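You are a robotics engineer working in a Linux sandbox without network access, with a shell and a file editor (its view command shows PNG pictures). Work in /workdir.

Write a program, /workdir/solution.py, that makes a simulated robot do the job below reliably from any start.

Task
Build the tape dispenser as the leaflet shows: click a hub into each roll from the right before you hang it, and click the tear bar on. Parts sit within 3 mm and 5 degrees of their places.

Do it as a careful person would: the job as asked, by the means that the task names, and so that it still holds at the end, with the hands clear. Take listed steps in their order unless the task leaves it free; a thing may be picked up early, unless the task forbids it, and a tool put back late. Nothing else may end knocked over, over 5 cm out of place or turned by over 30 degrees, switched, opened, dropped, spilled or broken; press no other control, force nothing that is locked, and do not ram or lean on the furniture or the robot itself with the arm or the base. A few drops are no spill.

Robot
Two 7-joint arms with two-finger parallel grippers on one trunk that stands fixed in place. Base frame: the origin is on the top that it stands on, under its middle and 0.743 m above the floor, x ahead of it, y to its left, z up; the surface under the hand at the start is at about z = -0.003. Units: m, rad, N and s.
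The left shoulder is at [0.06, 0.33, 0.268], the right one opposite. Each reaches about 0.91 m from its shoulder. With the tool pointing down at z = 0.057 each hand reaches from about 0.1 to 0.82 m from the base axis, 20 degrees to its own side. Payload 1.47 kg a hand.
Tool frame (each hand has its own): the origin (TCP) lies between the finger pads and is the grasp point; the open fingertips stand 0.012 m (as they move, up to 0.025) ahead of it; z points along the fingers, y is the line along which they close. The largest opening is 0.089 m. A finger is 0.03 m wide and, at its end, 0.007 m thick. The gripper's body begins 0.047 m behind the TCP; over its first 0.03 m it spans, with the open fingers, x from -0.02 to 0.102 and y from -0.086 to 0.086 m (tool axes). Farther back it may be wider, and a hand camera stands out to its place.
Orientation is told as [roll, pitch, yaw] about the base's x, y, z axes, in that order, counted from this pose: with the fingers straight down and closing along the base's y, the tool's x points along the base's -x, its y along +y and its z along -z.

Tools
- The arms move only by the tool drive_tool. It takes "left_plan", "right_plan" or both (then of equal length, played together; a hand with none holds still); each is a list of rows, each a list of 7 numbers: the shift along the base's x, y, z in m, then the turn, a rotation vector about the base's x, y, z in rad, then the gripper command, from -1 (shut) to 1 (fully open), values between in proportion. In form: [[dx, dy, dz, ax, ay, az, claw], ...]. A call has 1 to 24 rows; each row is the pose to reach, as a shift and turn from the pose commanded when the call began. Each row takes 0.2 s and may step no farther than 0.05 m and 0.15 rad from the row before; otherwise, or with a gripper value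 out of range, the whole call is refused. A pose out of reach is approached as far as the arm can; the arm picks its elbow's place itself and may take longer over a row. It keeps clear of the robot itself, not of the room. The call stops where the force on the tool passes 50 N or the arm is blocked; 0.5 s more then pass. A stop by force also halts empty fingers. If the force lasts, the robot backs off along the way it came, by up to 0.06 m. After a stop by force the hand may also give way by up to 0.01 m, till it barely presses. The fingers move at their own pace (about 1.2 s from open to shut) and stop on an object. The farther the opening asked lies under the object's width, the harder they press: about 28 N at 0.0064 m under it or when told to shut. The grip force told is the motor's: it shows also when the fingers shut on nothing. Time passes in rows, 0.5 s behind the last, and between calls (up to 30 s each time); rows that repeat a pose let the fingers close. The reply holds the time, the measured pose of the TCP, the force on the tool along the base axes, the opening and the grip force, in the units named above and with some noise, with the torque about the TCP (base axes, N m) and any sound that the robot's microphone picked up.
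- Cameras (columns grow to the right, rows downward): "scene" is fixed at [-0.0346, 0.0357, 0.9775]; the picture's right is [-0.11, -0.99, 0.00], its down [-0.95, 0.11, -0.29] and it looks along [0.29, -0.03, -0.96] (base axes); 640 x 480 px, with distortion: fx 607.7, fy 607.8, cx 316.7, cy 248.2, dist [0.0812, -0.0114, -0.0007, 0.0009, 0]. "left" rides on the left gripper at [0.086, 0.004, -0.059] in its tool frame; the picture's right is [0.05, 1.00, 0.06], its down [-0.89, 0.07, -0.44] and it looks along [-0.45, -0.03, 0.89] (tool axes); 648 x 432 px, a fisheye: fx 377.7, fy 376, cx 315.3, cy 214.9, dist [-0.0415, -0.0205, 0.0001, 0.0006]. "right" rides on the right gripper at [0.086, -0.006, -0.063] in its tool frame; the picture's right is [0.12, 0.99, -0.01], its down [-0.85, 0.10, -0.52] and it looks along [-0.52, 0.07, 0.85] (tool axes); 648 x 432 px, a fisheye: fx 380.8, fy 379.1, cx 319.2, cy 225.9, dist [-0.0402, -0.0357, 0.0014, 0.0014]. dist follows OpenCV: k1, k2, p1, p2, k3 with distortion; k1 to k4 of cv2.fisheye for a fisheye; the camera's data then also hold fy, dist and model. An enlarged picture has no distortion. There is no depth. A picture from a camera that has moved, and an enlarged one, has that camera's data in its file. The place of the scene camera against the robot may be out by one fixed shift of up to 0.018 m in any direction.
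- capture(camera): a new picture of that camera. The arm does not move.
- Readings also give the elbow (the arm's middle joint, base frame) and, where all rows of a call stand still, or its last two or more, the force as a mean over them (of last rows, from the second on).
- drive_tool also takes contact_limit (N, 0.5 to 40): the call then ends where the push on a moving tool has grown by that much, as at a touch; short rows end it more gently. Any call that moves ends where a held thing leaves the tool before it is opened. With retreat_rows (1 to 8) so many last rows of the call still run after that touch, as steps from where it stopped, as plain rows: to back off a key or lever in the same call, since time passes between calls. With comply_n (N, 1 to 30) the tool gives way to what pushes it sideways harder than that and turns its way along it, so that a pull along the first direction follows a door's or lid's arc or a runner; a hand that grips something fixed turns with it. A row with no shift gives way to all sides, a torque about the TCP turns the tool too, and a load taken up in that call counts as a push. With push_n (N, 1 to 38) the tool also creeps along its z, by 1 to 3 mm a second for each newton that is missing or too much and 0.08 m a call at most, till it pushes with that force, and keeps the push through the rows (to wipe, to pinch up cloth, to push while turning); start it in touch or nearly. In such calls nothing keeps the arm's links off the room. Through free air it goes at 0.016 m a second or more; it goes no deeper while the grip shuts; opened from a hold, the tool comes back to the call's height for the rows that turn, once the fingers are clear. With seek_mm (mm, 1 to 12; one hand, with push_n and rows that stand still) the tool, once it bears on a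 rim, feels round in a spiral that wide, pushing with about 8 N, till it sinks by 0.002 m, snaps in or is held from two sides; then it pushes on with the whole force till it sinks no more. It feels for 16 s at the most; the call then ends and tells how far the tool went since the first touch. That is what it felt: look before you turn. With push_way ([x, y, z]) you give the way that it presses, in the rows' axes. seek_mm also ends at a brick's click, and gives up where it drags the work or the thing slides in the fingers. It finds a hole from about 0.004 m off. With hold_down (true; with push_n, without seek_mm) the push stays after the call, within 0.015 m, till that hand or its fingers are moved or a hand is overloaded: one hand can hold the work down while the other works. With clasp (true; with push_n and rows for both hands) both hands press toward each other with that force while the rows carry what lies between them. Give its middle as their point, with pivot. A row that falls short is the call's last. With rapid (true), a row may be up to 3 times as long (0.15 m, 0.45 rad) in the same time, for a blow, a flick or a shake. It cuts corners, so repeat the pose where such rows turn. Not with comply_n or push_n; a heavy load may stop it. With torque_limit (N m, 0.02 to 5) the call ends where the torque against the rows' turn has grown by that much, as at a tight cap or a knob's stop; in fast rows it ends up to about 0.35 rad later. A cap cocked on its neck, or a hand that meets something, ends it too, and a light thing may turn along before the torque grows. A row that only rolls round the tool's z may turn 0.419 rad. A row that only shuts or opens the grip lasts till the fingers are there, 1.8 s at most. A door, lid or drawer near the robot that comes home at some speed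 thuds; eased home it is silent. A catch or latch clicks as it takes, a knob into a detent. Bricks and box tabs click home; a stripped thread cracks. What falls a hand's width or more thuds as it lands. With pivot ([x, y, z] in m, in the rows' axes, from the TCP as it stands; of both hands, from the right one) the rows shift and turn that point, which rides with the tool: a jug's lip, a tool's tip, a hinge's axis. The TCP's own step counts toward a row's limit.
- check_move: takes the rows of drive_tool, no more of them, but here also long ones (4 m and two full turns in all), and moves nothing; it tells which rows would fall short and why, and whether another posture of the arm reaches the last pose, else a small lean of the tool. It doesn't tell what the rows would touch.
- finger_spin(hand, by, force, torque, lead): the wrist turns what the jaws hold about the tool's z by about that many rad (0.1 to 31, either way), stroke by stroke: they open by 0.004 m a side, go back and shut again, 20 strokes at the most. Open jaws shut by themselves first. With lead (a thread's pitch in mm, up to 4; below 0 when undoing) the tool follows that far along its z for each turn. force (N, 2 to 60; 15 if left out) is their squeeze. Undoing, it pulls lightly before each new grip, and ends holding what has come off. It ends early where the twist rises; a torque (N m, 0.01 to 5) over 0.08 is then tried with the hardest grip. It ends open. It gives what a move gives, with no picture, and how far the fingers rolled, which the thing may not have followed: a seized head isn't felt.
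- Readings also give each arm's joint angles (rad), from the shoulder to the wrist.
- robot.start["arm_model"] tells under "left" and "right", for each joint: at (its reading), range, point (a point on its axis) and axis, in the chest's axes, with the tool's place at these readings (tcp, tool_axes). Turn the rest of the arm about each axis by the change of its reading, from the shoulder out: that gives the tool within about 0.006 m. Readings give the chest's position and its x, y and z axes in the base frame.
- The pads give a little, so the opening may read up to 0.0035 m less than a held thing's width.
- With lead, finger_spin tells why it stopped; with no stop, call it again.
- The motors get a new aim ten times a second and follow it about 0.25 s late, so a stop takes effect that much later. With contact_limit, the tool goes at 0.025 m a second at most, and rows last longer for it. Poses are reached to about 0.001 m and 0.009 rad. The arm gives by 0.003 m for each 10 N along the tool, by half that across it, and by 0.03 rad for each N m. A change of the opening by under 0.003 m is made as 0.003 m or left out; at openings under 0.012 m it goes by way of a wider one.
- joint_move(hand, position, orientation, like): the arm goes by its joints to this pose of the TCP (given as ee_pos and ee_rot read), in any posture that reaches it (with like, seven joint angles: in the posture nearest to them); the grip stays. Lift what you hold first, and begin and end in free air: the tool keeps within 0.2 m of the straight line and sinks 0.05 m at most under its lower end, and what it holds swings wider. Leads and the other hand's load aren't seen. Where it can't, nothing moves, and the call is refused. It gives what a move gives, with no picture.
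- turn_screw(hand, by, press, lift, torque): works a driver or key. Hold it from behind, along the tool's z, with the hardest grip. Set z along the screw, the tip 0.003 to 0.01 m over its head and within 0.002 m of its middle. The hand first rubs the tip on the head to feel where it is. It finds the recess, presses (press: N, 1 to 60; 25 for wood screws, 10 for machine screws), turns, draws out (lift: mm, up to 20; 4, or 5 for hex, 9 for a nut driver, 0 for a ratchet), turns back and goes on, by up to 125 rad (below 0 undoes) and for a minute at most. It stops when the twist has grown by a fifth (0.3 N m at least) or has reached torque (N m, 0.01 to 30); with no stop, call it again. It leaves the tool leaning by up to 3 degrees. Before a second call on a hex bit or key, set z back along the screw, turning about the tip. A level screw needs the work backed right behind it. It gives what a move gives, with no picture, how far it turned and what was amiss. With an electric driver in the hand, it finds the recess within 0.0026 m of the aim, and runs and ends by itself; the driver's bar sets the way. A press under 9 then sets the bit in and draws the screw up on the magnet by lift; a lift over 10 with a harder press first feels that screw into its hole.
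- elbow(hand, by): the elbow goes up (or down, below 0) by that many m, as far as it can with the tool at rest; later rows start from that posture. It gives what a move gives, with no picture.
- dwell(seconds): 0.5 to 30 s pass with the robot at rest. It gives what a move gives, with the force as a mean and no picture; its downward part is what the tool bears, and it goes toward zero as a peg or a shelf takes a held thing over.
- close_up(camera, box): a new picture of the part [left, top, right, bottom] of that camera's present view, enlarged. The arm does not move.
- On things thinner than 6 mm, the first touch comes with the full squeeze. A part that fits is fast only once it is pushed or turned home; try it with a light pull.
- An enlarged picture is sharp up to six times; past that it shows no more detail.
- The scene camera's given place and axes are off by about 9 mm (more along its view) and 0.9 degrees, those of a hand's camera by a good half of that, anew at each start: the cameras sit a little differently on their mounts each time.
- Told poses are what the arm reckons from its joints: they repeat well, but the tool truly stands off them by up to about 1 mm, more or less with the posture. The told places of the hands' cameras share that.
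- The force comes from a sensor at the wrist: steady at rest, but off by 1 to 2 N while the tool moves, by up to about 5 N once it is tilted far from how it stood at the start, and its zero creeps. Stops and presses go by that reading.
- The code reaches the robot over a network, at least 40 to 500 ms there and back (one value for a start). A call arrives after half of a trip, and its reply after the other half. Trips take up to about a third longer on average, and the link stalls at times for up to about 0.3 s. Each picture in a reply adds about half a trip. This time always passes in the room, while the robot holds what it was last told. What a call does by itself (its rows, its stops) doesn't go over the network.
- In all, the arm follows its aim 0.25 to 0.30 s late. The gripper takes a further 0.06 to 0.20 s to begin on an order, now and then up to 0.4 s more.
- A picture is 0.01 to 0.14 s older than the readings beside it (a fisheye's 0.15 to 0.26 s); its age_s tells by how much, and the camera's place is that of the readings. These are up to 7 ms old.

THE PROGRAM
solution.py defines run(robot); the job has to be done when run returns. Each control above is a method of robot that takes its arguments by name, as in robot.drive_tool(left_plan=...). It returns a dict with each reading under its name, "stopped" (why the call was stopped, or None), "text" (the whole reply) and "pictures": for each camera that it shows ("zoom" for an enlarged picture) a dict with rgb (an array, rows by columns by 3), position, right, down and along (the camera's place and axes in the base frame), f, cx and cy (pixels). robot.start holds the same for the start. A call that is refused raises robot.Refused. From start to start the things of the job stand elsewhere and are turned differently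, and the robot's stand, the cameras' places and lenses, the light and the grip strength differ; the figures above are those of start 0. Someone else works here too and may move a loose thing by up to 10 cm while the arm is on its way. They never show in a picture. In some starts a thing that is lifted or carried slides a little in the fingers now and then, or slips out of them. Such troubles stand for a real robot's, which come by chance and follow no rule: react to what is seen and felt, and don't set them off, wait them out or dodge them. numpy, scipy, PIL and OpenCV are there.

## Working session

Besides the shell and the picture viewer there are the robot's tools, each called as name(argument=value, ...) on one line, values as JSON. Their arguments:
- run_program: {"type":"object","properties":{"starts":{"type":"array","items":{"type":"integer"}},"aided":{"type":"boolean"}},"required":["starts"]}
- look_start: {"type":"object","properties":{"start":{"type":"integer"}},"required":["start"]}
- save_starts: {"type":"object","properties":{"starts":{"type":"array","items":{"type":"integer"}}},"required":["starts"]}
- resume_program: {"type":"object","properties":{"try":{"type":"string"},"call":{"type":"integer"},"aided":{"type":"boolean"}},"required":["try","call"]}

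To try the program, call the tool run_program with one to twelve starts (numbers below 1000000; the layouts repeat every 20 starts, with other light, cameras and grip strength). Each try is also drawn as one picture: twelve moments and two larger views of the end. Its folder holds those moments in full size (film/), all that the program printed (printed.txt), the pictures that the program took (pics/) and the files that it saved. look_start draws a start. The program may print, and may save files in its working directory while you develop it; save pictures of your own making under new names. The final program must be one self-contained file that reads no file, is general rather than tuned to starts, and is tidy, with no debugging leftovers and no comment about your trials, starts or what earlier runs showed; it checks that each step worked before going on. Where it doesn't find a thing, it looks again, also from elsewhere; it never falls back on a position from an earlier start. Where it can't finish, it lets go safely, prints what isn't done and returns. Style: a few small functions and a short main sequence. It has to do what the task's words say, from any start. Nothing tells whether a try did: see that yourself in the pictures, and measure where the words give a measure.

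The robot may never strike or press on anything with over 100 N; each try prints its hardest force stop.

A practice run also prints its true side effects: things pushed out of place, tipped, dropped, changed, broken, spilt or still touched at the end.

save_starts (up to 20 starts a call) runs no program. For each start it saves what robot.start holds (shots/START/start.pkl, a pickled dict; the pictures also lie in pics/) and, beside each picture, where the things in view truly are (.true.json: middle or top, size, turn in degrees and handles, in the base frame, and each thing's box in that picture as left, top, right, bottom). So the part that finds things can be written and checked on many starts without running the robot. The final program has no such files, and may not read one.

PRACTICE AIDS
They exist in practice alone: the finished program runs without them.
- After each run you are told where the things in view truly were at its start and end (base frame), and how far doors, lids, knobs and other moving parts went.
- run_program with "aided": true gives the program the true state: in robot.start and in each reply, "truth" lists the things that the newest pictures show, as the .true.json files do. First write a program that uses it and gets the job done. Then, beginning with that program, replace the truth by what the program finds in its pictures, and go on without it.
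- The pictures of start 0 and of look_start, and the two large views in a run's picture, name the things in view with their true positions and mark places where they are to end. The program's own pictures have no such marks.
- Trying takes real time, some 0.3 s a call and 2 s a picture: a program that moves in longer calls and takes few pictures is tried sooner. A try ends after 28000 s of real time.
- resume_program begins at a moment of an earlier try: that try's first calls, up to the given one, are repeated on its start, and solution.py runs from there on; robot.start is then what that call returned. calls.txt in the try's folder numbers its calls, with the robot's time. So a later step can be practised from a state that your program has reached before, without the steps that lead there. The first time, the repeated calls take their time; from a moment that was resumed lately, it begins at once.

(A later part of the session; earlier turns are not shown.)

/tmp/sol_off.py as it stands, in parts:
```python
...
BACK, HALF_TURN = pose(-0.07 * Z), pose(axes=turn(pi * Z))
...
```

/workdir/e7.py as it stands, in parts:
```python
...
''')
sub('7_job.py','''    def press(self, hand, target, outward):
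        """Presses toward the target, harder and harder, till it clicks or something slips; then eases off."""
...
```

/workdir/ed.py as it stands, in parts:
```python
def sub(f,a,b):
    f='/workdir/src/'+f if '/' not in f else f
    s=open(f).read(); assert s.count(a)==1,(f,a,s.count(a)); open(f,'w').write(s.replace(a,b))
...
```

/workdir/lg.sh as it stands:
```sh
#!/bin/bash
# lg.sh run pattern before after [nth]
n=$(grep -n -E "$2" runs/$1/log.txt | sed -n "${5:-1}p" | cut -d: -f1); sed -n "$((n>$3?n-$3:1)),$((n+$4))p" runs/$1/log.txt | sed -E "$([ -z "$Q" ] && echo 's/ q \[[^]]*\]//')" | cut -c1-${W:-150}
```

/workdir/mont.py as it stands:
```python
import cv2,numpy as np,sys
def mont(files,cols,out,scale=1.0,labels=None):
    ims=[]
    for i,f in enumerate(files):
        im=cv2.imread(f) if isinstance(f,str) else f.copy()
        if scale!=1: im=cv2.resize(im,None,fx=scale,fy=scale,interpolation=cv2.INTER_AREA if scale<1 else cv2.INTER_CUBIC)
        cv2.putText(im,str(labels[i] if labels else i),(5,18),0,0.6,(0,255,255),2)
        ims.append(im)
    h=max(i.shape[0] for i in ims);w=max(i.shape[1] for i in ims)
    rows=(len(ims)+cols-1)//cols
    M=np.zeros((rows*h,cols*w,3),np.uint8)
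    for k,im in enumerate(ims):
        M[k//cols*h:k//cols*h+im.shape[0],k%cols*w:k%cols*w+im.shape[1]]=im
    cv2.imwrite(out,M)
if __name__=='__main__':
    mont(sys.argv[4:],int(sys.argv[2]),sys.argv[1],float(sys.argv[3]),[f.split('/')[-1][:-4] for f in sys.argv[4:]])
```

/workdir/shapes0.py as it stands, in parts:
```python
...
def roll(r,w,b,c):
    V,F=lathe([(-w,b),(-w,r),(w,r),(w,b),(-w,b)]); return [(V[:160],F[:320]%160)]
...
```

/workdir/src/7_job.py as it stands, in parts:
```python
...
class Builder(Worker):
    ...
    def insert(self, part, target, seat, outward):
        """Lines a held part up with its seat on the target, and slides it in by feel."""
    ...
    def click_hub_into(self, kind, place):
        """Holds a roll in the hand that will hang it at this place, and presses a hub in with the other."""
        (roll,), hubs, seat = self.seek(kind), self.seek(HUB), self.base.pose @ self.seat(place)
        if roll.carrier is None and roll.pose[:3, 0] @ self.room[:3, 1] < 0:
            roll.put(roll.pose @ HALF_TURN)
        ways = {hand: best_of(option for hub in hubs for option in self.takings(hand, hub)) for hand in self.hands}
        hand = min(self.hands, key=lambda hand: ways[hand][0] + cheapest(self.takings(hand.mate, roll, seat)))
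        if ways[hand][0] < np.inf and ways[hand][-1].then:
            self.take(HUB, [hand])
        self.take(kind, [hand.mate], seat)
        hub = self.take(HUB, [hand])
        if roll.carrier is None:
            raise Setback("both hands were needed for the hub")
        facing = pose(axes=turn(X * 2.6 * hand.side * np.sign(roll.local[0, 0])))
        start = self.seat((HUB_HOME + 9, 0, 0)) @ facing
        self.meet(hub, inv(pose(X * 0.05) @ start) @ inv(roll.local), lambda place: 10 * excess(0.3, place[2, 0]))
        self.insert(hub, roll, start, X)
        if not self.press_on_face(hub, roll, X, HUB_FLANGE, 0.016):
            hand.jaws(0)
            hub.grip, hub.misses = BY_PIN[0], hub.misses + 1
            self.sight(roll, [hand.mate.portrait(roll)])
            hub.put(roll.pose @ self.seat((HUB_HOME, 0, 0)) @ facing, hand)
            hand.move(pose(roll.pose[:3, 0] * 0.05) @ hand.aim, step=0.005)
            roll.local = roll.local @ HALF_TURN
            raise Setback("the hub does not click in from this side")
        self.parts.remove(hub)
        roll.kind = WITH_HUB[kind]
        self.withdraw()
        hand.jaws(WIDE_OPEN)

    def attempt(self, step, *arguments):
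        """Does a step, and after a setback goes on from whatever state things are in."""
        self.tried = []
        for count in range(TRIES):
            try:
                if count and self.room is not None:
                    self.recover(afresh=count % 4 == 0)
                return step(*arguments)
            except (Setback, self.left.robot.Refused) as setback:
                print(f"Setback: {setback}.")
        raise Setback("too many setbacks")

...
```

```bash
cd /workdir; grep JM runs/040_start129/log.txt | cut -c1-150 | sed -n '3,8p'; sed -n '655,720p' runs/035_start127/log.txt | sed -E 's/ q \[[^]]*\]//' | cut -c1-170 | grep -v "^fits\|elbow\|  #"; echo ...; sed -n '720,932p' runs/035_start127/log.txt | grep "PRINT\|CLICK\|found\|SHORT\|^hold" | cut -c1-150
```

```text
  #6 JM right 889.9 [410.2 124.8 585.3] [-1.05 0.834 2.95] [2.79 -0.239 -1.53 1.24 2.61 -0.696 -2.19] 0.077 None
  #7 JM right 891 [374.2 81.8 762.7] [-1.59 0.998 2.43] [2.63 -0.084 -1.41 0.92 2.59 -0.703 -2.22] 0.077 None
  #8 JM right 893 [405.1 38.4 925.8] [-2.52 0.841 1.62] [2.54 -0.005 -1.54 0.897 2.22 -0.155 -1.83] 0.077 None
P 12.3 39.7
P 16 39.4
P 19 39.6
P 21 38.7
P 23.1 38.7
CLICK False 23 26.4
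  view 81 left
hold silver roll 0.908 0.691 [0.253 -0.384 0.261] [0.04 -0 -0.003] [-1.27 -0.596 4.14]
PRINT Setback: the hub does not click in from this side.
chose 1.4 right [0.39 -0.09 0.243] [1.26 -0 0] -2.73
chose 2.07 left [0.29 0.15 0.213] [-0.495 0.094 0] 0.651
  view 82 left
  view 83 right
hold silver roll 0.911 0.923 [-0.072 0.329 -0.282] [0.041 0.002 -0.007] [-1.35 -0.268 3.86]
hold hub 0.247 0.247 [-0 -0 -0] [-0 0 -0] [-33 0.102 20.9]
compare [[0.893 0.799] [329 44] [0.3 0.2 -0.1 -34.7 8.2 -17.2]] [[0 0.249] [0 35] [-0 -0 0 -0 -0 -0]]
off [-5 -13.2 -3.84] [0.016 0.032 0.002]
  view 84 left
  view 85 right
hold silver roll 0.949 0.95 [-0.29 -0.265 0.448] [0.043 0.016 0.013] [-1.83 -0.265 4.13]
hold hub 0.17 0.17 [-0 -0 -0] [-0 0 -0] [-33 0.102 20.9]
PRINT Setback: the hub is not in the hand as it should be.
chose 2 left [0.29 0.15 0.213] [-0.356 0.052 0] -1.59
...
found hub [0.343 -0.328 0.028] [0.008 -0.016 1]
hold silver roll 0.911 0.689 [0.329 -0.034 -0.449] [0.04 -0.002 0.002] [-1.5 -0.299 3.68]
hold hub 0.848 0.365 [-0.639 -0.149 -0.408] [0.025 -0.004 -0.013] [-23.4 -0.149 12.7]
hold silver roll 0.953 0.778 [0.71 -0.247 -0.02] [0.041 0.001 -0] [-1.2 -0.345 3.77]
hold hub 0.856 0.357 [0.517 0.125 0.174] [0.024 0.002 -0.001] [-23 -0.081 12.8]
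SHORT hub [-2.08 -0.182 0.243]
CLICK False 36.5 26.9
hold silver roll 0.894 0.866 [1.48 -0.446 0.558] [0.039 -0.013 -0.001] [-0.498 -0.669 4.33]
PRINT Setback: the hub does not click in from this side.
hold silver roll 0.923 0.923 [0.127 0.133 -0.369] [0.042 0.003 -0.003] [-0.371 -0.536 3.97]
hold hub 0.789 0.789 [0 0 0] [0 0 0] [-31.1 0.038 13.1]
hold silver roll 0.927 0.498 [0.739 0.403 0.125] [0.042 -0.001 0.003] [-0.254 -0.427 4.11]
hold hub 0.744 0.744 [0 -0 0] [0 0 -0] [-31.1 0.038 13.1]
SHORT hub [-1.69 0.156 -0.61]
CLICK True 32.4 26.7
```

```bash
cd /workdir; sed -n '618,678p' runs/035_start127/log.txt | sed -E 's/ q \[[^]]*\]//' | cut -c1-130 | grep -v "^fits\|elbow"; sed -n '60,90p' off.py
```

```text
hold silver roll 0.925 0.925 [0.529 -0.421 1.54] [0.05 -0.012 0.001] [-1.18 -0.421 3.88]
hold hub 0.879 0.535 [-0.34 -0.459 0.174] [-0.037 -0.007 0.015] [-24.6 -0.459 19.6]
compare [[0.916 0.699] [290 135] [-0.3 0.4 -0.4 -16.7 -2.7 44.9]] [[0.838 0.877] [241 182] [0.1 -0.1 0.1 8.6 0.2 -24.9]]
off [-6.05 -1.16 -0.55] [0.001 0.021 -0.01]
  #305 r 575.9 [349.1 -82.5 228.8] [1.07 1.16 -0.55] F [1.6, -6.2, -0.8] w 44.4 
  #306 r 577.1 [350.5 -82.1 223.8] [1.07 1.16 -0.55] F [1.4, -6.3, -0.8] w 44.4 {'contact_limit': 8}
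  view 79 left
  view 80 right
hold silver roll 0.92 0.92 [0.351 -0.506 0.236] [0.045 0 0] [-1.13 -0.395 4]
hold hub 0.846 0.734 [-0.009 0.129 -0.283] [-0.076 -0.001 0.014] [-24.6 -0.192 19.2]
compare [[0.909 0.737] [287 156] [0 0.2 -0.4 -14.5 -0.6 43.4]] [[0.757 0.869] [238 184] [0.1 0.1 -0.1 -3.9 -4.4 14.7]]
off [-0.739 0.911 -0.165] [0.003 0.005 0.01]
  #309 r 580.2 [355 -82 214] [1.05 1.17 -0.562] F [1.4, -6.3, -0.8] w 44.4 
  #310 r 584.7 [367.3 -80.2 180.5] [1.07 1.17 -0.55] F [1.4, -6.3, -0.8] w 44.4 {'contact_limit': 8}
SHORT hub [-1.86 -0.259 0.301]
  #311 r 586.4 [367.2 -80.2 180.4] [1.07 1.17 -0.55] F [1.4, -6.3, -0.4] w 55.3 
  #312 r 587.9 [362.3 -81 193.4] [1.07 1.17 -0.55] F [1.4, -6.1, -0.8] w 55.3 
  #313 r 589.7 [362.4 -81 193.3] [1.07 1.17 -0.55] F [1.5, -6.2, -0.5] w 16.1 
P 0 52.4
  #314 r 590.8 [363.9 -80.6 190.5] [1.07 1.17 -0.55] F [1.5, -6.4, -0.6] w 16.1 
P -0.086 49.2
  #315 r 591.9 [364.4 -81 188.1] [1.07 1.17 -0.55] F [1.4, -6.3, -0.6] w 16.1 
P -0.056 46.8
  #316 r 593 [365.5 -79.9 185.1] [1.07 1.17 -0.55] F [1.4, -6.4, -0.6] w 16.1 
P -0.052 43.6
  #317 r 594 [366.3 -81 182.1] [1.07 1.17 -0.55] F [1.1, -6.2, -0.8] w 16.1 
P -0.145 40.5
  #318 r 595.1 [367 -80.2 180.6] [1.08 1.17 -0.54] F [-0.8, -7.2, 4.0] w 16.1 
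P 5.05 40
  #319 r 596.2 [368.2 -79.5 179.6] [1.09 1.17 -0.527] F [-2.4, -7.3, 7.6] w 16.1 
P 8.98 39.9
  #320 r 597.2 [368.5 -79.3 177.8] [1.1 1.18 -0.513] F [-3.3, -7.1, 10.8] w 16.1 
P 12.3 39.7
  #321 r 598.3 [369.3 -79.1 176.3] [1.11 1.18 -0.503] F [-4.7, -6.6, 14.3] w 16.1 
P 16 39.4
  #322 r 599.4 [369.9 -78.4 174.7] [1.12 1.18 -0.492] F [-5.8, -6.8, 17.1] w 16.1 
P 19 39.6
  #323 r 600.5 [371.2 -77.8 173.6] [1.12 1.18 -0.485] F [-7.3, -6.5, 18.7] w 16.1 
P 21 38.7
  #324 r 601.5 [371.5 -77.5 172.5] [1.11 1.18 -0.497] F [-8.0, -6.1, 20.7] w 16.1 
P 23.1 38.7
  #325 r 602.4 [371.5 -77.5 172.5] [1.11 1.18 -0.496] F [-7.8, -6.1, 20.6] w 16.1  right hand out of reach, approached as far as t
CLICK False 23 26.4
  #326 l 603.7 [386.5 -59.1 134.6] [-0.894 1.23 0.141] F [4.7, -2.5, -15.1] w 81.5 
  #327 l 605 [387.6 -58.2 133.2] [-0.888 1.23 0.15] F [7.2, -3.1, -18.6] w 81.5 
  #328 l 606.2 [388 -57.4 132.6] [-0.886 1.23 0.153] F [7.9, -2.2, -20.0] w 81.5 
  #329 l 607.5 [388.3 -57.1 132.2] [-0.885 1.23 0.155] F [8.3, -1.9, -21.0] w 81.5 
  #330 r 609.4 [374.6 -74.8 166.7] [1.08 1.18 -0.536] F [-7.2, -5.4, 18.0] w 10.1 
  view 81 left
hold silver roll 0.908 0.691 [0.253 -0.384 0.261] [0.04 -0 -0.003] [-1.27 -0.596 4.14]
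  #332 r 612.8 [359.5 -81.2 206.5] [1.02 1.17 -0.605] F [1.2, -6.2, -1.0] w 10.1 
PRINT Setback: the hub does not click in from this side.
  #333 l 614.1 [385.3 -59.6 139.1] [-0.909 1.23 0.126] F [-0.1, -0.9, -1.9] w 81.5 
        h=b.left if e['hand']=='left' else b.right
        h.reply=dict(h.reply); h.reply[h.name+'_width']=e['width']
        w=View(e['pic'],h); w.grippers=[apply(w.tool,gripper(round(e['width']/MM)).triangles)]; w.tag=e['tag']; w.width=e['width']; views.append(w)
    return b,views
def true_scale(T): return np.mean([x['size'][2]/.162 for x in T if 'roller' in x['name']]+[x['size'][0]/.18 for x in T if 'base' in x['name']]+[x['size'][0]/.15 for x in T if 'bar' in x['name']])
def show(b,view,part,size=440,refit=True,pad=25):
    g=b.guess(part); shape=part.kind.shape
    if refit: b.fit({part:g},[view])
    others=[apply(t.sized(),t.kind.shape.triangles) for t in b.known(part)]
    s=Sight(view,part.kind,Guess(view.from_world,0,0),g,pose(),apply(view.from_world,np.vstack(view.grippers+others))); tc=s.to_camera()
    sc=agreement(s.support())
    ch,px,nr,rim=outline(view,shape,tc,s.screens)
    allpx=view.pixels(apply(tc,shape.corners)); lo,hi=allpx.min(0)-pad,allpx.max(0)+pad; k=size/(hi-lo).max(); lo=(lo+hi)/2-size/k/2
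    im=cv2.warpAffine(np.uint8(255*(view.image[...,::-1]/255)**0.7),np.array([[k,0,-lo[0]*k],[0,k,-lo[1]*k]]),(size,size),flags=cv2.INTER_CUBIC)
    if len(ch):
        off,cl=view.edges_near(px,nr,4); close=(abs(off)<max(1.0,0.8*MM*view.focal/norm(tc[:3,3])))&(cl>0.15)
        col=view.mask(part.kind.colour)[view.cells(px-2.5*nr)]|shape.trim[ch]
        for p,r,c,o in zip(px,rim,close,col):
            cv2.circle(im,tuple(np.int32((p-lo)*k*16)),20 if r else 6,((0,255,0) if o else (255,128,0)) if c else (0,255,255),-1,cv2.LINE_AA,4)
    cv2.putText(im,f'v{view.index} {sc:.2f}',(5,size-8),0,0.6,(255,255,255),2)
    return im
def nearest(b,view,name):
    return min([p for p in b.known() if name in p.name],key=lambda p:norm(view.pixels(apply(view.from_world,p.pose[:3,3]))-view.size/2))
def shows(items,cols=3,size=440,refit=True,pad=25):
    ims=[]
    for run,i,name in items:
        n=len(glob.glob(f'/workdir/runs/{run}/pics/*zoom.png')); i%=n
        b,views=loadrun(run,only=[i]); setstate(b,views[i])
        part=[p for p in b.parts if p.held in('left','right')][0] if name=='held' else nearest(b,views[i],name)
        ims.append(show(b,views[i],part,size,refit,pad))
    mont(ims,cols,'/workdir/v/a.png',1)
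```

```bash
cd /workdir; cat > /tmp/e.py <<'E'
import sys; sys.path.insert(0,'/workdir')
from ed import *
sub('7_job.py','''            roll.local = roll.local @ HALF_TURN
''','''            if not hand.cramped:
                roll.local = roll.local @ HALF_TURN
''')
sub('7_job.py','''except (Setback, self.left.robot.Refused) as setback:''','''except (Setback, self.left.robot.Refused, ArithmeticError, ValueError) as setback:''')
E
python3 /tmp/e.py; ./build.sh; timeout 500 python3 dry.py "[0]" "[9,19,7,3]"
```

```text
9/0 rows 2095 54s Lrol25 Rrol80 Lhub43 Lrol25 Rrol80 Lhub43  yellow roll=5.7  yellow roll=6.4
19/0 rows 1861 28s Lrol80 Rhub43 Lrol80 Rhub43 
7/0 rows 1637 26s Lrol80 Rhub43 Lrol80 Rhub43 
3/0 rows 1582 25s Lrol80 Rhub43 Lrol80 Rhub43 
```

run_program(starts=[139,200,201,202,205,206,209,210,213,214])

```text
start 139: the program ran to its end; ended at 817 s after 409 calls; force stops 0; side effects: none; picture: runs/041_start139/film.png
truly, at the start (base frame, m): tape dispenser base middle [0.304, -0.016, 0.018], turned -115.0 degrees; side plate middle [0.499, 0.31, 0.039], turned 77.0 degrees; side plate middle [0.488, 0.275, 0.039], turned 79.0 degrees; side plate middle [0.478, 0.223, 0.039], turned 79.0 degrees; side plate middle [0.468, 0.172, 0.039], turned 79.0 degrees; guide roller middle [0.391, 0.267, 0.016], turned 169.0 degrees; silver reflective tape roll middle [0.373, -0.23, 0.041], turned -3.0 degrees; yellow reflective tape roll middle [0.252, -0.223, 0.041], turned -3.0 degrees; tear bar middle [0.34, 0.245, 0.009], turned -92.0 degrees; tape hub middle [0.368, -0.339, 0.028], turned 177.0 degrees; tape hub middle [0.247, -0.332, 0.028], turned 177.0 degrees; dispenser parts tray middle [0.417, 0.262, 0.007], turned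 -101.0 degrees; tape dispenser leaflet middle [0.604, -0.078, 0.126], turned -103.0 degrees; reflective tape tray middle [0.31, -0.284, 0.012], turned -93.0 degrees; ironing tub middle [0.529, 0.526, 0.032], turned -102.0 degrees; small orange t-shirt middle [0.448, 0.555, 0.029], its own corners (two of the hem, then the upper outer ends) [[0.364, 0.557, 0.0], [0.435, 0.561, -0.001], [0.472, 0.444, -0.002], [0.407, 0.639, -0.002]], the middle of its top edge [0.518, 0.513, 0.002], 20% lying open
truly, at the end (base frame, m): tape dispenser base middle [0.304, -0.016, 0.018], turned -115.0 degrees; side plate middle [0.35, -0.012, 0.04], turned -115.0 degrees; side plate middle [0.312, -0.093, 0.04], turned -115.0 degrees; side plate middle [0.369, 0.027, 0.04], turned 65.0 degrees; side plate middle [0.33, -0.053, 0.04], turned -115.0 degrees; guide roller middle [0.275, -0.001, 0.035], turned -25.0 degrees; silver reflective tape roll middle [0.36, 0.01, 0.064], turned -25.0 degrees; yellow reflective tape roll middle [0.322, -0.07, 0.064], turned 155.0 degrees; tear bar middle [0.236, 0.016, 0.027], turned 65.0 degrees; tape hub middle [0.359, 0.007, 0.064], turned 155.0 degrees; tape hub middle [0.321, -0.073, 0.064], turned 155.0 degrees; reflective tape tray middle [0.31, -0.284, 0.012], turned -93.0 degrees; dispenser parts tray middle [0.417, 0.262, 0.007], turned -101.0 degrees; tape dispenser leaflet middle [0.604, -0.078, 0.126], turned -103.0 degrees; small orange t-shirt middle [0.448, 0.555, 0.029], its own corners (two of the hem, then the upper outer ends) [[0.364, 0.557, 0.0], [0.435, 0.561, -0.001], [0.472, 0.444, -0.002], [0.407, 0.639, -0.002]], the middle of its top edge [0.518, 0.513, 0.002], 20% lying open; ironing tub middle [0.529, 0.526, 0.032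], turned -102.0 degrees
The tape dispenser is built.
real 1378 cpu 160

start 200: the program ran to its end; ended at 851 s after 416 calls; force stops 0; side effects: none; picture: runs/041_start200/film.png
truly, at the start (base frame, m): tape dispenser base middle [0.278, -0.043, 0.021], turned 19.0 degrees; side plate middle [0.371, 0.329, 0.04], turned 88.0 degrees; side plate middle [0.36, 0.26, 0.04], turned 96.0 degrees; side plate middle [0.367, 0.231, 0.04], turned 88.0 degrees; side plate middle [0.367, 0.167, 0.04], turned 88.0 degrees; guide roller middle [0.279, 0.259, 0.019], turned 178.0 degrees; silver reflective tape roll middle [0.356, -0.219, 0.042], turned 7.0 degrees; yellow reflective tape roll middle [0.243, -0.232, 0.042], turned 7.0 degrees; tear bar middle [0.231, 0.257, 0.017], turned 84.0 degrees; tape hub middle [0.368, -0.321, 0.029], turned -173.0 degrees; tape hub middle [0.255, -0.334, 0.029], turned 7.0 degrees; tape dispenser leaflet middle [0.561, -0.001, 0.13], turned -91.0 degrees; reflective tape tray middle [0.306, -0.279, 0.015], turned -83.0 degrees; dispenser parts tray middle [0.304, 0.258, 0.01], turned -92.0 degrees; small orange t-shirt middle [0.478, 0.537, 0.032], its own corners (two of the hem, then the upper outer ends) [[0.448, 0.53, 0.002], [0.474, 0.52, 0.002], [0.539, 0.45, 0.002], [0.469, 0.638, 0.002]], the middle of its top edge [0.522, 0.564, 0.003], 20% lying open; ironing tub middle [0.39, 0.543, 0.034], turned -93.0 degrees
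truly, at the end (base frame, m): tape dispenser base middle [0.278, -0.043, 0.021], turned 19.0 degrees; side plate middle [0.246, -0.015, 0.041], turned 19.0 degrees; side plate middle [0.287, -0.001, 0.041], turned -161.0 degrees; side plate middle [0.326, 0.013, 0.041], turned 19.0 degrees; side plate middle [0.206, -0.028, 0.041], turned 19.0 degrees; guide roller middle [0.289, -0.073, 0.036], turned 109.0 degrees; silver reflective tape roll middle [0.356, -0.219, 0.042], turned 7.0 degrees; yellow reflective tape roll middle [0.243, -0.232, 0.042], turned 7.0 degrees; tear bar middle [0.207, 0.119, 0.015], turned 75.0 degrees; tape hub middle [0.368, -0.321, 0.029], turned -173.0 degrees; tape hub middle [0.255, -0.334, 0.029], turned 7.0 degrees; reflective tape tray middle [0.306, -0.279, 0.015], turned -83.0 degrees; dispenser parts tray middle [0.304, 0.258, 0.01], turned -92.0 degrees; tape dispenser leaflet middle [0.561, -0.001, 0.13], turned -91.0 degrees; small orange t-shirt middle [0.307, 0.559, 0.032], its own corners (two of the hem, then the upper outer ends) [[0.223, 0.548, 0.003], [0.292, 0.563, 0.002], [0.347, 0.453, 0.002], [0.253, 0.635, 0.002]], the middle of its top edge [0.382, 0.529, 0.006], 20% lying open
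Setback: the left hand did not arrive: stopped in row 11 (left hand): the held thing left the tool; the commanded pose is now the measured one.
Setback: something is in the way of the tear bar.
Setback: something is in the way of the tear bar.
Setback: something is in the way of the tear bar.
Setback: the tear bar is not between the fingers.
Setback: the tear bar is not between the fingers.
Setback: something is in the way of the tear bar.
Setback: something is in the way of the tear bar.
Setback: something is in the way of the tear bar.
Setback: something is in the way of the tear bar.
Setback: something is in the way of the tear bar.
Setback: something is in the way of the tear bar.
Not done: tear bar, hub of the silver roll, silver roll, hub of the yellow roll, yellow roll
real 1335 cpu 125

start 201: the program ran to its end; ended at 997 s after 520 calls; force stops 0; side effects: none; picture: runs/041_start201/film.png
truly, at the start (base frame, m): tape dispenser base middle [0.191, -0.132, 0.018], turned 164.0 degrees; side plate middle [0.392, 0.197, 0.038], turned 83.0 degrees; side plate middle [0.385, 0.123, 0.038], turned 69.0 degrees; side plate middle [0.388, 0.075, 0.038], turned 83.0 degrees; side plate middle [0.389, 0.043, 0.038], turned 83.0 degrees; guide roller middle [0.306, 0.13, 0.016], turned 173.0 degrees; yellow reflective tape roll middle [0.214, -0.323, 0.04], turned -3.0 degrees; silver reflective tape roll middle [0.333, -0.331, 0.04], turned -4.0 degrees; tear bar middle [0.258, 0.136, 0.014], turned 69.0 degrees; tape hub middle [0.327, -0.438, 0.027], turned -4.0 degrees; tape hub middle [0.209, -0.431, 0.027], turned -4.0 degrees; dispenser parts tray middle [0.332, 0.127, 0.006], turned -97.0 degrees; tape dispenser leaflet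 middle [0.552, -0.162, 0.126], turned -93.0 degrees; reflective tape tray middle [0.271, -0.383, 0.012], turned -94.0 degrees
truly, at the end (base frame, m): tape dispenser base middle [0.191, -0.133, 0.018], turned 164.0 degrees; side plate middle [0.118, -0.152, 0.039], turned 164.0 degrees; side plate middle [0.202, -0.176, 0.039], turned -16.0 degrees; side plate middle [0.159, -0.164, 0.039], turned -16.0 degrees; side plate middle [0.244, -0.188, 0.039], turned 164.0 degrees; guide roller middle [0.2, -0.101, 0.034], turned -106.0 degrees; yellow reflective tape roll middle [0.224, -0.183, 0.063], turned -106.0 degrees; silver reflective tape roll middle [0.141, -0.159, 0.063], turned -106.0 degrees; tear bar middle [0.211, -0.061, 0.027], turned 164.0 degrees; tape hub middle [0.222, -0.183, 0.063], turned -106.0 degrees; tape hub middle [0.139, -0.158, 0.063], turned 74.0 degrees; reflective tape tray middle [0.269, -0.389, 0.012], turned -93.0 degrees; dispenser parts tray middle [0.332, 0.127, 0.006], turned -97.0 degrees; tape dispenser leaflet middle [0.552, -0.162, 0.126], turned -93.0 degrees; small orange t-shirt middle [0.353, 0.45, 0.029], its own corners (two of the hem, then the upper outer ends) [[0.269, 0.446, 0.0], [0.339, 0.455, -0.001], [0.384, 0.34, -0.002], [0.306, 0.531, -0.002]], the middle of its top edge [0.426, 0.413, 0.002], 20% lying open; ironing tub middle [0.435, 0.426, 0.035], turned -98.0 degrees
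Setback: the right hand did not arrive: stopped in row 4 (right hand): the held thing left the tool; the commanded pose is now the measured one.
Setback: the hub does not click in from this side.
The tape dispenser is built.
real 1680 cpu 178

start 202: the program ran to its end; ended at 829 s after 399 calls; force stops 0; side effects: none; picture: runs/041_start202/film.png
truly, at the start (base frame, m): tape dispenser base middle [0.31, -0.039, 0.024], turned 101.0 degrees; side plate middle [0.4, 0.265, 0.043], turned 89.0 degrees; side plate middle [0.399, 0.215, 0.043], turned 89.0 degrees; side plate middle [0.402, 0.184, 0.043], turned 100.0 degrees; side plate middle [0.403, 0.133, 0.043], turned 74.0 degrees; guide roller middle [0.308, 0.192, 0.022], turned -1.0 degrees; silver reflective tape roll middle [0.361, -0.255, 0.046], turned 174.0 degrees; yellow reflective tape roll middle [0.245, -0.243, 0.046], turned 174.0 degrees; tear bar middle [0.257, 0.159, 0.015], turned 82.0 degrees; tape hub middle [0.348, -0.36, 0.033], turned 174.0 degrees; tape hub middle [0.233, -0.347, 0.033], turned 174.0 degrees; tape dispenser leaflet middle [0.56, -0.086, 0.132], turned -93.0 degrees; dispenser parts tray middle [0.333, 0.191, 0.013], turned -91.0 degrees; reflective tape tray middle [0.296, -0.304, 0.018], turned -96.0 degrees; small orange t-shirt middle [0.502, 0.502, 0.035], its own corners (two of the hem, then the upper outer ends) [[0.472, 0.496, 0.005], [0.498, 0.485, 0.005], [0.56, 0.413, 0.004], [0.497, 0.603, 0.005]], the middle of its top edge [0.547, 0.528, 0.005], 20% lying open; ironing tub middle [0.415, 0.511, 0.037], turned -94.0 degrees
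truly, at the end (base frame, m): tape dispenser base middle [0.31, -0.039, 0.024], turned 101.0 degrees; side plate middle [0.277, -0.068, 0.044], turned -79.0 degrees; side plate middle [0.261, 0.016, 0.044], turned 101.0 degrees; side plate middle [0.269, -0.025, 0.044], turned -79.0 degrees; side plate middle [0.286, -0.11, 0.044], turned 101.0 degrees; guide roller middle [0.342, -0.033, 0.04], turned -169.0 degrees; silver reflective tape roll middle [0.282, -0.092, 0.068], turned -169.0 degrees; yellow reflective tape roll middle [0.266, -0.007, 0.068], turned -170.0 degrees; tear bar middle [0.382, -0.025, 0.032], turned -79.0 degrees; tape hub middle [0.281, -0.089, 0.068], turned 11.0 degrees; tape hub middle [0.265, -0.004, 0.068], turned 11.0 degrees; reflective tape tray middle [0.296, -0.303, 0.018], turned -96.0 degrees; dispenser parts tray middle [0.333, 0.191, 0.013], turned -91.0 degrees; tape dispenser leaflet middle [0.56, -0.086, 0.132], turned -93.0 degrees; small orange t-shirt middle [0.331, 0.529, 0.035], its own corners (two of the hem, then the upper outer ends) [[0.248, 0.52, 0.006], [0.317, 0.533, 0.005], [0.369, 0.422, 0.004], [0.28, 0.607, 0.004]], the middle of its top edge [0.406, 0.497, 0.008], 20% lying open; ironing tub middle [0.415, 0.511, 0.037], turned -94.0 degrees
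The tape dispenser is built.
real 1417 cpu 164

start 205: the program ran to its end; ended at 778 s after 398 calls; force stops 0; side effects: none; picture: runs/041_start205/film.png
truly, at the start (base frame, m): tape dispenser base middle [0.355, -0.066, 0.016], turned 104.0 degrees; side plate middle [0.387, 0.277, 0.034], turned 78.0 degrees; side plate middle [0.395, 0.244, 0.034], turned 77.0 degrees; side plate middle [0.385, 0.198, 0.034], turned 77.0 degrees; side plate middle [0.374, 0.153, 0.034], turned 77.0 degrees; guide roller middle [0.307, 0.239, 0.014], turned -13.0 degrees; silver reflective tape roll middle [0.449, -0.216, 0.037], turned 8.0 degrees; yellow reflective tape roll middle [0.342, -0.23, 0.037], turned 8.0 degrees; tear bar middle [0.265, 0.255, 0.013], turned 80.0 degrees; tape hub middle [0.463, -0.313, 0.025], turned 8.0 degrees; tape hub middle [0.356, -0.327, 0.025], turned 8.0 degrees; tape dispenser leaflet middle [0.623, -0.011, 0.126], turned -79.0 degrees; reflective tape tray middle [0.403, -0.274, 0.011], turned -82.0 degrees; dispenser parts tray middle [0.33, 0.234, 0.006], turned -103.0 degrees
truly, at the end (base frame, m): tape dispenser base middle [0.355, -0.066, 0.016], turned 104.0 degrees; side plate middle [0.325, -0.095, 0.035], turned 105.0 degrees; side plate middle [0.316, -0.055, 0.035], turned -76.0 degrees; side plate middle [0.306, -0.017, 0.035], turned 104.0 degrees; side plate middle [0.336, -0.133, 0.035], turned 104.0 degrees; guide roller middle [0.384, -0.058, 0.031], turned -166.0 degrees; silver reflective tape roll middle [0.332, -0.116, 0.057], turned -165.0 degrees; yellow reflective tape roll middle [0.312, -0.038, 0.057], turned 16.0 degrees; tear bar middle [0.421, -0.049, 0.024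], turned 104.0 degrees; tape hub middle [0.311, -0.036, 0.057], turned -165.0 degrees; tape hub middle [0.331, -0.114, 0.057], turned 15.0 degrees; dispenser parts tray middle [0.33, 0.234, 0.006], turned -103.0 degrees; reflective tape tray middle [0.403, -0.274, 0.011], turned -82.0 degrees; tape dispenser leaflet middle [0.623, -0.011, 0.126], turned -79.0 degrees; small orange t-shirt middle [0.423, 0.557, 0.029], its own corners (two of the hem, then the upper outer ends) [[0.395, 0.544, -0.001], [0.423, 0.54, -0.001], [0.499, 0.483, -0.001], [0.396, 0.655, -0.001]], the middle of its top edge [0.462, 0.592, 0.0], 20% lying open; ironing tub middle [0.336, 0.547, 0.032], turned -82.0 degrees
The tape dispenser is built.
real 1353 cpu 153

start 206: the program ran to its end; ended at 841 s after 453 calls; force stops 0; side effects: none; picture: runs/041_start206/film.png
truly, at the start (base frame, m): tape dispenser base middle [0.313, 0.081, 0.019], turned -175.0 degrees; side plate middle [0.327, 0.424, 0.037], turned -88.0 degrees; side plate middle [0.328, 0.377, 0.037], turned 91.0 degrees; side plate middle [0.324, 0.35, 0.037], turned 96.0 degrees; side plate middle [0.331, 0.265, 0.037], turned 93.0 degrees; guide roller middle [0.243, 0.353, 0.017], turned 1.0 degrees; silver reflective tape roll middle [0.343, -0.107, 0.039], turned 7.0 degrees; yellow reflective tape roll middle [0.235, -0.12, 0.039], turned 7.0 degrees; tear bar middle [0.192, 0.347, 0.015], turned 103.0 degrees; tape hub middle [0.356, -0.204, 0.027], turned -173.0 degrees; tape hub middle [0.248, -0.218, 0.027], turned -173.0 degrees; tape dispenser leaflet middle [0.546, 0.12, 0.129], turned -88.0 degrees; dispenser parts tray middle [0.267, 0.353, 0.008], turned -89.0 degrees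; reflective tape tray middle [0.296, -0.165, 0.013], turned -83.0 degrees
truly, at the end (base frame, m): tape dispenser base middle [0.313, 0.081, 0.019], turned -175.0 degrees; side plate middle [0.376, 0.051, 0.038], turned -175.0 degrees; side plate middle [0.296, 0.044, 0.038], turned -175.0 degrees; side plate middle [0.257, 0.041, 0.038], turned -175.0 degrees; side plate middle [0.337, 0.048, 0.038], turned 5.0 degrees; guide roller middle [0.312, 0.111, 0.034], turned 95.0 degrees; silver reflective tape roll middle [0.343, -0.107, 0.039], turned 7.0 degrees; yellow reflective tape roll middle [0.235, -0.12, 0.039], turned 7.0 degrees; tear bar middle [0.308, 0.132, 0.022], turned 5.0 degrees; tape hub middle [0.356, -0.204, 0.027], turned -173.0 degrees; tape hub middle [0.248, -0.218, 0.027], turned -173.0 degrees; reflective tape tray middle [0.296, -0.165, 0.013], turned -83.0 degrees; tape dispenser leaflet middle [0.546, 0.12, 0.129], turned -88.0 degrees; dispenser parts tray middle [0.267, 0.353, 0.008], turned -89.0 degrees; small orange t-shirt middle [0.4, 0.658, 0.032], its own corners (two of the hem, then the upper outer ends) [[0.37, 0.647, 0.002], [0.397, 0.64, 0.002], [0.467, 0.575, 0.002], [0.382, 0.757, 0.002]], the middle of its top edge [0.441, 0.688, 0.003], 20% lying open; ironing tub middle [0.311, 0.656, 0.038], turned -88.0 degrees
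Setback: the left hand did not arrive: stopped in row 20 (left hand): the held thing left the tool; the commanded pose is now the measured one.
Setback: something is in the way of the tear bar.
Setback: something is in the way of the tear bar.
Setback: the tear bar is not where it was.
Setback: the tear bar is not where it was.
Setback: something is in the way of the tear bar.
Setback: something is in the way of the tear bar.
Setback: something is in the way of the tear bar.
Setback: the tear bar is not where it was.
Setback: the tear bar is not where it was.
Setback: the tear bar is not where it was.
Setback: the tear bar is not where it was.
Not done: tear bar, hub of the silver roll, silver roll, hub of the yellow roll, yellow roll
real 1389 cpu 223

start 209: the program ran to its end; ended at 542 s after 279 calls; force stops 0; side effects: the hand isn't clear of td cheek3; picture: runs/041_start209/film.png
truly, at the start (base frame, m): tape dispenser base middle [0.193, 0.109, 0.015], turned -149.0 degrees; side plate middle [0.493, 0.305, 0.034], turned 60.0 degrees; side plate middle [0.469, 0.241, 0.034], turned 61.0 degrees; side plate middle [0.444, 0.221, 0.034], turned 60.0 degrees; side plate middle [0.42, 0.179, 0.034], turned 60.0 degrees; guide roller middle [0.381, 0.286, 0.013], turned 150.0 degrees; silver reflective tape roll middle [0.227, -0.133, 0.036], turned -31.0 degrees; yellow reflective tape roll middle [0.13, -0.074, 0.036], turned -31.0 degrees; tear bar middle [0.339, 0.314, 0.011], turned -133.0 degrees; tape hub middle [0.175, -0.22, 0.023], turned -31.0 degrees; tape hub middle [0.079, -0.16, 0.023], turned -31.0 degrees; tape dispenser leaflet middle [0.532, -0.022, 0.124], turned -121.0 degrees; dispenser parts tray middle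 [0.402, 0.274, 0.004], turned -120.0 degrees; small orange t-shirt middle [0.545, 0.588, 0.027], its own corners (two of the hem, then the upper outer ends) [[0.466, 0.616, -0.002], [0.534, 0.598, -0.003], [0.532, 0.475, -0.004], [0.532, 0.68, -0.004]], the middle of its top edge [0.598, 0.526, 0.0], 20% lying open; ironing tub middle [0.612, 0.535, 0.028], turned -120.0 degrees; small orange t-shirt middle [0.687, 0.49, 0.026], its own corners (two of the hem, then the upper outer ends) [[0.657, 0.497, -0.003], [0.676, 0.476, -0.004], [0.701, 0.384, -0.004], [0.726, 0.583, -0.003]], the middle of its top edge [0.739, 0.493, -0.003], 21% lying open
truly, at the end (base frame, m): tape dispenser base middle [0.193, 0.109, 0.015], turned -149.0 degrees; side plate middle [0.231, 0.089, 0.035], turned 32.0 degrees; side plate middle [0.159, 0.046, 0.035], turned -149.0 degrees; side plate middle [0.266, 0.11, 0.035], turned -149.0 degrees; side plate middle [0.195, 0.067, 0.035], turned 31.0 degrees; guide roller middle [0.177, 0.136, 0.03], turned 121.0 degrees; silver reflective tape roll middle [0.227, -0.133, 0.036], turned -31.0 degrees; yellow reflective tape roll middle [0.13, -0.074, 0.036], turned -31.0 degrees; tear bar middle [0.339, 0.314, 0.011], turned -133.0 degrees; tape hub middle [0.175, -0.22, 0.023], turned -31.0 degrees; tape hub middle [0.079, -0.16, 0.023], turned -31.0 degrees; dispenser parts tray middle [0.402, 0.274, 0.004], turned -120.0 degrees; reflective tape tray middle [0.151, -0.15, 0.009], turned -121.0 degrees; tape dispenser leaflet middle [0.532, -0.022, 0.124], turned -121.0 degrees; small orange t-shirt middle [0.545, 0.588, 0.027], its own corners (two of the hem, then the upper outer ends) [[0.466, 0.616, -0.002], [0.534, 0.598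, -0.003], [0.532, 0.475, -0.004], [0.532, 0.68, -0.004]], the middle of its top edge [0.598, 0.526, 0.0], 20% lying open
Setback: the right hand did not arrive: out of reach.
Setback: the right hand did not arrive: out of reach.
Setback: the right hand did not arrive: out of reach.
Setback: the right hand did not arrive: out of reach.
Setback: the right hand did not arrive: out of reach.
Setback: the right hand did not arrive: out of reach.
Setback: the right hand did not arrive: out of reach.
Setback: the right hand did not arrive: out of reach.
Setback: the right hand did not arrive: out of reach.
Setback: the right hand did not arrive: out of reach.
Setback: the right hand did not arrive: out of reach.
Setback: the right hand did not arrive: out of reach.
Not done: tear bar, hub of the silver roll, silver roll, hub of the yellow roll, yellow roll
Setback: the right hand did not arrive: out of reach.
Setback: the right hand did not arrive: out of reach.
Setback: the right hand did not arrive: out of reach.
Setback: the right hand did not arrive: out of reach.
Setback: the right hand did not arrive: out of reach.
Setback: the right hand did not arrive: out of reach.
Setback: the right hand did not arrive: out of reach.
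Setback: the right hand did not arrive: out of reach.
Setback: the right hand did not arrive: out of reach.
Setback: the right hand did not arrive: out of reach.
Setback: the right hand did not arrive: out of reach.
Setback: the right hand did not arrive: out of reach.
real 955 cpu 140

start 210: the program ran to its end; ended at 976 s after 470 calls; force stops 0; side effects: none; picture: runs/041_start210/film.png
truly, at the start (base frame, m): tape dispenser base middle [0.256, -0.089, 0.015], turned -72.0 degrees; side plate middle [0.414, 0.231, 0.034], turned 91.0 degrees; side plate middle [0.403, 0.182, 0.034], turned 82.0 degrees; side plate middle [0.406, 0.096, 0.034], turned 87.0 degrees; side plate middle [0.392, 0.069, 0.034], turned 83.0 degrees; guide roller middle [0.314, 0.152, 0.013], turned 173.0 degrees; yellow reflective tape roll middle [0.242, -0.309, 0.037], turned 2.0 degrees; silver reflective tape roll middle [0.355, -0.306, 0.037], turned 2.0 degrees; tear bar middle [0.262, 0.166, 0.012], turned 94.0 degrees; tape hub middle [0.359, -0.408, 0.024], turned 2.0 degrees; tape hub middle [0.246, -0.411, 0.024], turned 2.0 degrees; tape dispenser leaflet middle [0.583, -0.044, 0.125], turned -94.0 degrees; reflective tape tray middle [0.301, -0.361, 0.01], turned -88.0 degrees; dispenser parts tray middle [0.339, 0.149, 0.005], turned -97.0 degrees
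truly, at the end (base frame, m): tape dispenser base middle [0.255, -0.089, 0.015], turned -72.0 degrees; side plate middle [0.31, -0.137, 0.035], turned 108.0 degrees; side plate middle [0.297, -0.098, 0.035], turned -72.0 degrees; side plate middle [0.284, -0.058, 0.035], turned -72.0 degrees; side plate middle [0.271, -0.019, 0.035], turned 108.0 degrees; guide roller middle [0.225, -0.099, 0.031], turned 18.0 degrees; yellow reflective tape roll middle [0.278, -0.037, 0.058], turned -162.0 degrees; silver reflective tape roll middle [0.303, -0.115, 0.058], turned -161.0 degrees; tear bar middle [0.188, -0.111, 0.024], turned 108.0 degrees; tape hub middle [0.279, -0.039, 0.058], turned -162.0 degrees; tape hub middle [0.304, -0.117, 0.058], turned -162.0 degrees; dispenser parts tray middle [0.338, 0.149, 0.005], turned -97.0 degrees; reflective tape tray middle [0.301, -0.361, 0.01], turned -88.0 degrees; tape dispenser leaflet middle [0.583, -0.044, 0.125], turned -94.0 degrees; small orange t-shirt middle [0.308, 0.476, 0.028], its own corners (two of the hem, then the upper outer ends) [[0.225, 0.465, -0.001], [0.293, 0.48, -0.002], [0.349, 0.37, -0.003], [0.253, 0.552, -0.003]], the middle of its top edge [0.383, 0.447, 0.001], 20% lying open; ironing tub middle [0.391, 0.461, 0.035], turned -92.0 degrees
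Setback: the base is not where it was.
Setback: the base is not where it was.
The tape dispenser is built.
real 1665 cpu 210

start 213: the program ran to its end; ended at 867 s after 434 calls; force stops 0; side effects: none; picture: runs/041_start213/film.png
truly, at the start (base frame, m): tape dispenser base middle [0.335, -0.002, 0.023], turned -95.0 degrees; side plate middle [0.485, 0.307, 0.043], turned 69.0 degrees; side plate middle [0.47, 0.239, 0.043], turned 85.0 degrees; side plate middle [0.45, 0.214, 0.043], turned 69.0 degrees; side plate middle [0.432, 0.167, 0.043], turned 69.0 degrees; guide roller middle [0.374, 0.269, 0.021], turned 159.0 degrees; silver reflective tape roll middle [0.389, -0.207, 0.045], turned 168.0 degrees; yellow reflective tape roll middle [0.275, -0.183, 0.045], turned 168.0 degrees; tear bar middle [0.324, 0.293, 0.02], turned -104.0 degrees; tape hub middle [0.367, -0.31, 0.032], turned -12.0 degrees; tape hub middle [0.253, -0.286, 0.032], turned -12.0 degrees; tape dispenser leaflet middle [0.605, -0.067, 0.132], turned -102.0 degrees; reflective tape tray middle [0.32, -0.249, 0.017], turned -102.0 degrees; dispenser parts tray middle [0.398, 0.26, 0.012], turned -111.0 degrees; small orange t-shirt middle [0.418, 0.583, 0.034], its own corners (two of the hem, then the upper outer ends) [[0.333, 0.581, 0.005], [0.403, 0.589, 0.004], [0.446, 0.473, 0.004], [0.372, 0.665, 0.004]], the middle of its top edge [0.489, 0.545, 0.008], 19% lying open; ironing tub middle [0.499, 0.559, 0.038], turned -99.0 degrees
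truly, at the end (base frame, m): tape dispenser base middle [0.335, -0.002, 0.023], turned -95.0 degrees; side plate middle [0.379, 0.058, 0.044], turned -95.0 degrees; side plate middle [0.368, -0.069, 0.044], turned -95.0 degrees; side plate middle [0.375, 0.017, 0.044], turned -95.0 degrees; side plate middle [0.371, -0.027, 0.044], turned -95.0 degrees; guide roller middle [0.303, 0.0, 0.039], turned -5.0 degrees; silver reflective tape roll middle [0.377, 0.04, 0.067], turned -5.0 degrees; yellow reflective tape roll middle [0.369, -0.044, 0.067], turned -5.0 degrees; tear bar middle [0.263, 0.005, 0.032], turned -95.0 degrees; tape hub middle [0.377, 0.037, 0.067], turned 175.0 degrees; tape hub middle [0.369, -0.047, 0.067], turned -5.0 degrees; reflective tape tray middle [0.32, -0.249, 0.017], turned -102.0 degrees; dispenser parts tray middle [0.398, 0.26, 0.012], turned -111.0 degrees; tape dispenser leaflet middle [0.605, -0.067, 0.132], turned -102.0 degrees; small orange t-shirt middle [0.418, 0.583, 0.034], its own corners (two of the hem, then the upper outer ends) [[0.333, 0.581, 0.005], [0.403, 0.589, 0.004], [0.446, 0.473, 0.004], [0.372, 0.665, 0.004]], the middle of its top edge [0.489, 0.545, 0.008], 19% lying open; ironing tub middle [0.499, 0.559, 0.038], turned -99.0 degrees
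Setback: the left hand did not arrive: stopped in row 7 (left hand): the held thing left the tool; the commanded pose is now the measured one.
Setback: the tear bar is not where it was.
The tape dispenser is built.
real 1451 cpu 174

start 214: the program ran to its end; ended at 830 s after 405 calls; force stops 0; side effects: none; picture: runs/041_start214/film.png
truly, at the start (base frame, m): tape dispenser base middle [0.35, -0.064, 0.019], turned -12.0 degrees; side plate middle [0.465, 0.241, 0.038], turned 96.0 degrees; side plate middle [0.448, 0.212, 0.038], turned 84.0 degrees; side plate middle [0.442, 0.164, 0.038], turned 84.0 degrees; side plate middle [0.424, 0.097, 0.038], turned 91.0 degrees; guide roller middle [0.366, 0.197, 0.013], turned 164.0 degrees; yellow reflective tape roll middle [0.24, -0.236, 0.04], turned -9.0 degrees; silver reflective tape roll middle [0.353, -0.255, 0.04], turned 171.0 degrees; tear bar middle [0.3, 0.204, 0.015], turned 84.0 degrees; tape hub middle [0.335, -0.355, 0.028], turned -10.0 degrees; tape hub middle [0.223, -0.336, 0.028], turned -9.0 degrees; tape dispenser leaflet middle [0.579, -0.118, 0.128], turned -100.0 degrees; dispenser parts tray middle [0.382, 0.195, 0.008], turned -96.0 degrees; reflective tape tray middle [0.288, -0.298, 0.013], turned -100.0 degrees
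truly, at the end (base frame, m): tape dispenser base middle [0.35, -0.064, 0.019], turned -12.0 degrees; side plate middle [0.419, -0.041, 0.039], turned -12.0 degrees; side plate middle [0.379, -0.032, 0.039], turned 168.0 degrees; side plate middle [0.337, -0.023, 0.039], turned -12.0 degrees; side plate middle [0.297, -0.015, 0.039], turned -12.0 degrees; guide roller middle [0.344, -0.095, 0.034], turned 78.0 degrees; yellow reflective tape roll middle [0.316, -0.018, 0.062], turned -102.0 degrees; silver reflective tape roll middle [0.396, -0.035, 0.062], turned -102.0 degrees; tear bar middle [0.335, -0.133, 0.027], turned -12.0 degrees; tape hub middle [0.318, -0.019, 0.062], turned -102.0 degrees; tape hub middle [0.399, -0.036, 0.062], turned -103.0 degrees; reflective tape tray middle [0.287, -0.298, 0.013], turned -100.0 degrees; dispenser parts tray middle [0.382, 0.195, 0.008], turned -96.0 degrees; tape dispenser leaflet middle [0.579, -0.118, 0.128], turned -100.0 degrees
The tape dispenser is built.
real 1400 cpu 149
```

```bash
cd /workdir; Q=1 W=330 ./lg.sh 041_start209 "PRINT" 12 14 1 | sed -E 's/F \[[^]]*\]//; s/right hand out of reach, approached as far as the arm can//' | cut -c1-220 | grep -v "^  view\|^fits\|^compare\|KEYS\|^confirm"
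```

```text
  #181 r 421.5 [167.3 142.2 87.5] [0.175 0.07 -2.58]  w 88.3 q [0.9, 0.3, 0.5, 2.1, -0.4, 0.9, 1.2] 
INSPECT guide roller 0.701 0.702 [0.157 0.158 0.456] 0.187
STEP tear bar
chose 1.69 left [0.328 0.304 0.029] [0.39 -0.295 0] -2.33
  #184 l 426.5 [190.2 569.4 215.6] [0.878 0.522 2.92]  w 27.1 q [-0.5, 0.2, -0.9, 2.1, 0.4, 1.9, -2.0] 
chose 3.08 right [0.34 -0.08 0.215] [0.362 0.275 -0] 2.33
  #185 r 428.2 [167.3 142.2 87.5] [0.175 0.07 -2.58]  w 88.3 q [0.9, 0.3, 0.5, 2.1, -0.4, 0.9, 1.2]  : row 1 (row 1: the arm would meet the other arm; short by 0.032 m and 0.0 rad)
PRINT Setback: the right hand did not arrive: out of reach.
  #186 r 429.2 [167.3 142.2 87.5] [0.175 0.07 -2.58]  w 88.3 q [0.9, 0.3, 0.5, 2.1, -0.4, 0.9, 1.2]  : row 1 (row 1: the arm would meet the other arm; short by 0.017 m and 0.0 rad)
  #187 r 430.1 [167.3 142.2 87.5] [0.175 0.07 -2.58]  w 88.3 q [0.9, 0.3, 0.5, 2.1, -0.4, 0.9, 1.2]  : row 1 (row 1: the arm would meet the other arm; short by 0.032 m and 0.0 rad)
chose 1.81 left [0.328 0.304 0.029] [0.39 -0.295 0] -2.33
  #188 l 431.7 [190.2 569.4 215.6] [0.878 0.522 2.92]  w 27.1 q [-0.5, 0.2, -0.9, 2.1, 0.4, 1.9, -2.0] 
chose 3.21 right [0.34 -0.08 0.215] [0.351 0.322 -0] 1.7
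  #189 r 433.5 [167.3 142.2 87.5] [0.175 0.07 -2.58]  w 88.3 q [0.9, 0.3, 0.5, 2.1, -0.4, 0.9, 1.2]  : row 1 (row 1: the arm would meet the other arm; short by 0.032 m and 0.0 rad)
PRINT Setback: the right hand did not arrive: out of reach.
  #190 r 434.5 [167.3 142.2 87.5] [0.175 0.07 -2.58]  w 88.3 q [0.9, 0.3, 0.5, 2.1, -0.4, 0.9, 1.2]  : row 1 (row 1: the arm would meet the other arm; short by 0.017 m and 0.0 rad)
  #191 r 435.5 [167.3 142.2 87.5] [0.175 0.07 -2.58]  w 88.3 q [0.9, 0.3, 0.5, 2.1, -0.4, 0.9, 1.2]  : row 1 (row 1: the arm would meet the other arm; short by 0.032 m and 0.0 rad)
chose 1.85 left [0.344 0.322 0.029] [-0.348 0.381 0] 0.842
  #192 l 437.1 [190.2 569.4 215.6] [0.878 0.522 2.92]  w 27.1 q [-0.5, 0.2, -0.9, 2.1, 0.4, 1.9, -2.0] 
chose 2.79 right [0.19 0.06 0.215] [0.166 -0.038 0] -2.4
  #193 r 438.8 [167.3 142.2 87.5] [0.175 0.07 -2.58]  w 88.3 q [0.9, 0.3, 0.5, 2.1, -0.4, 0.9, 1.2]  : row 1 (row 1: the arm would meet the other arm; short by 0.032 m and 0.0 rad)
PRINT Setback: the right hand did not arrive: out of reach.
```

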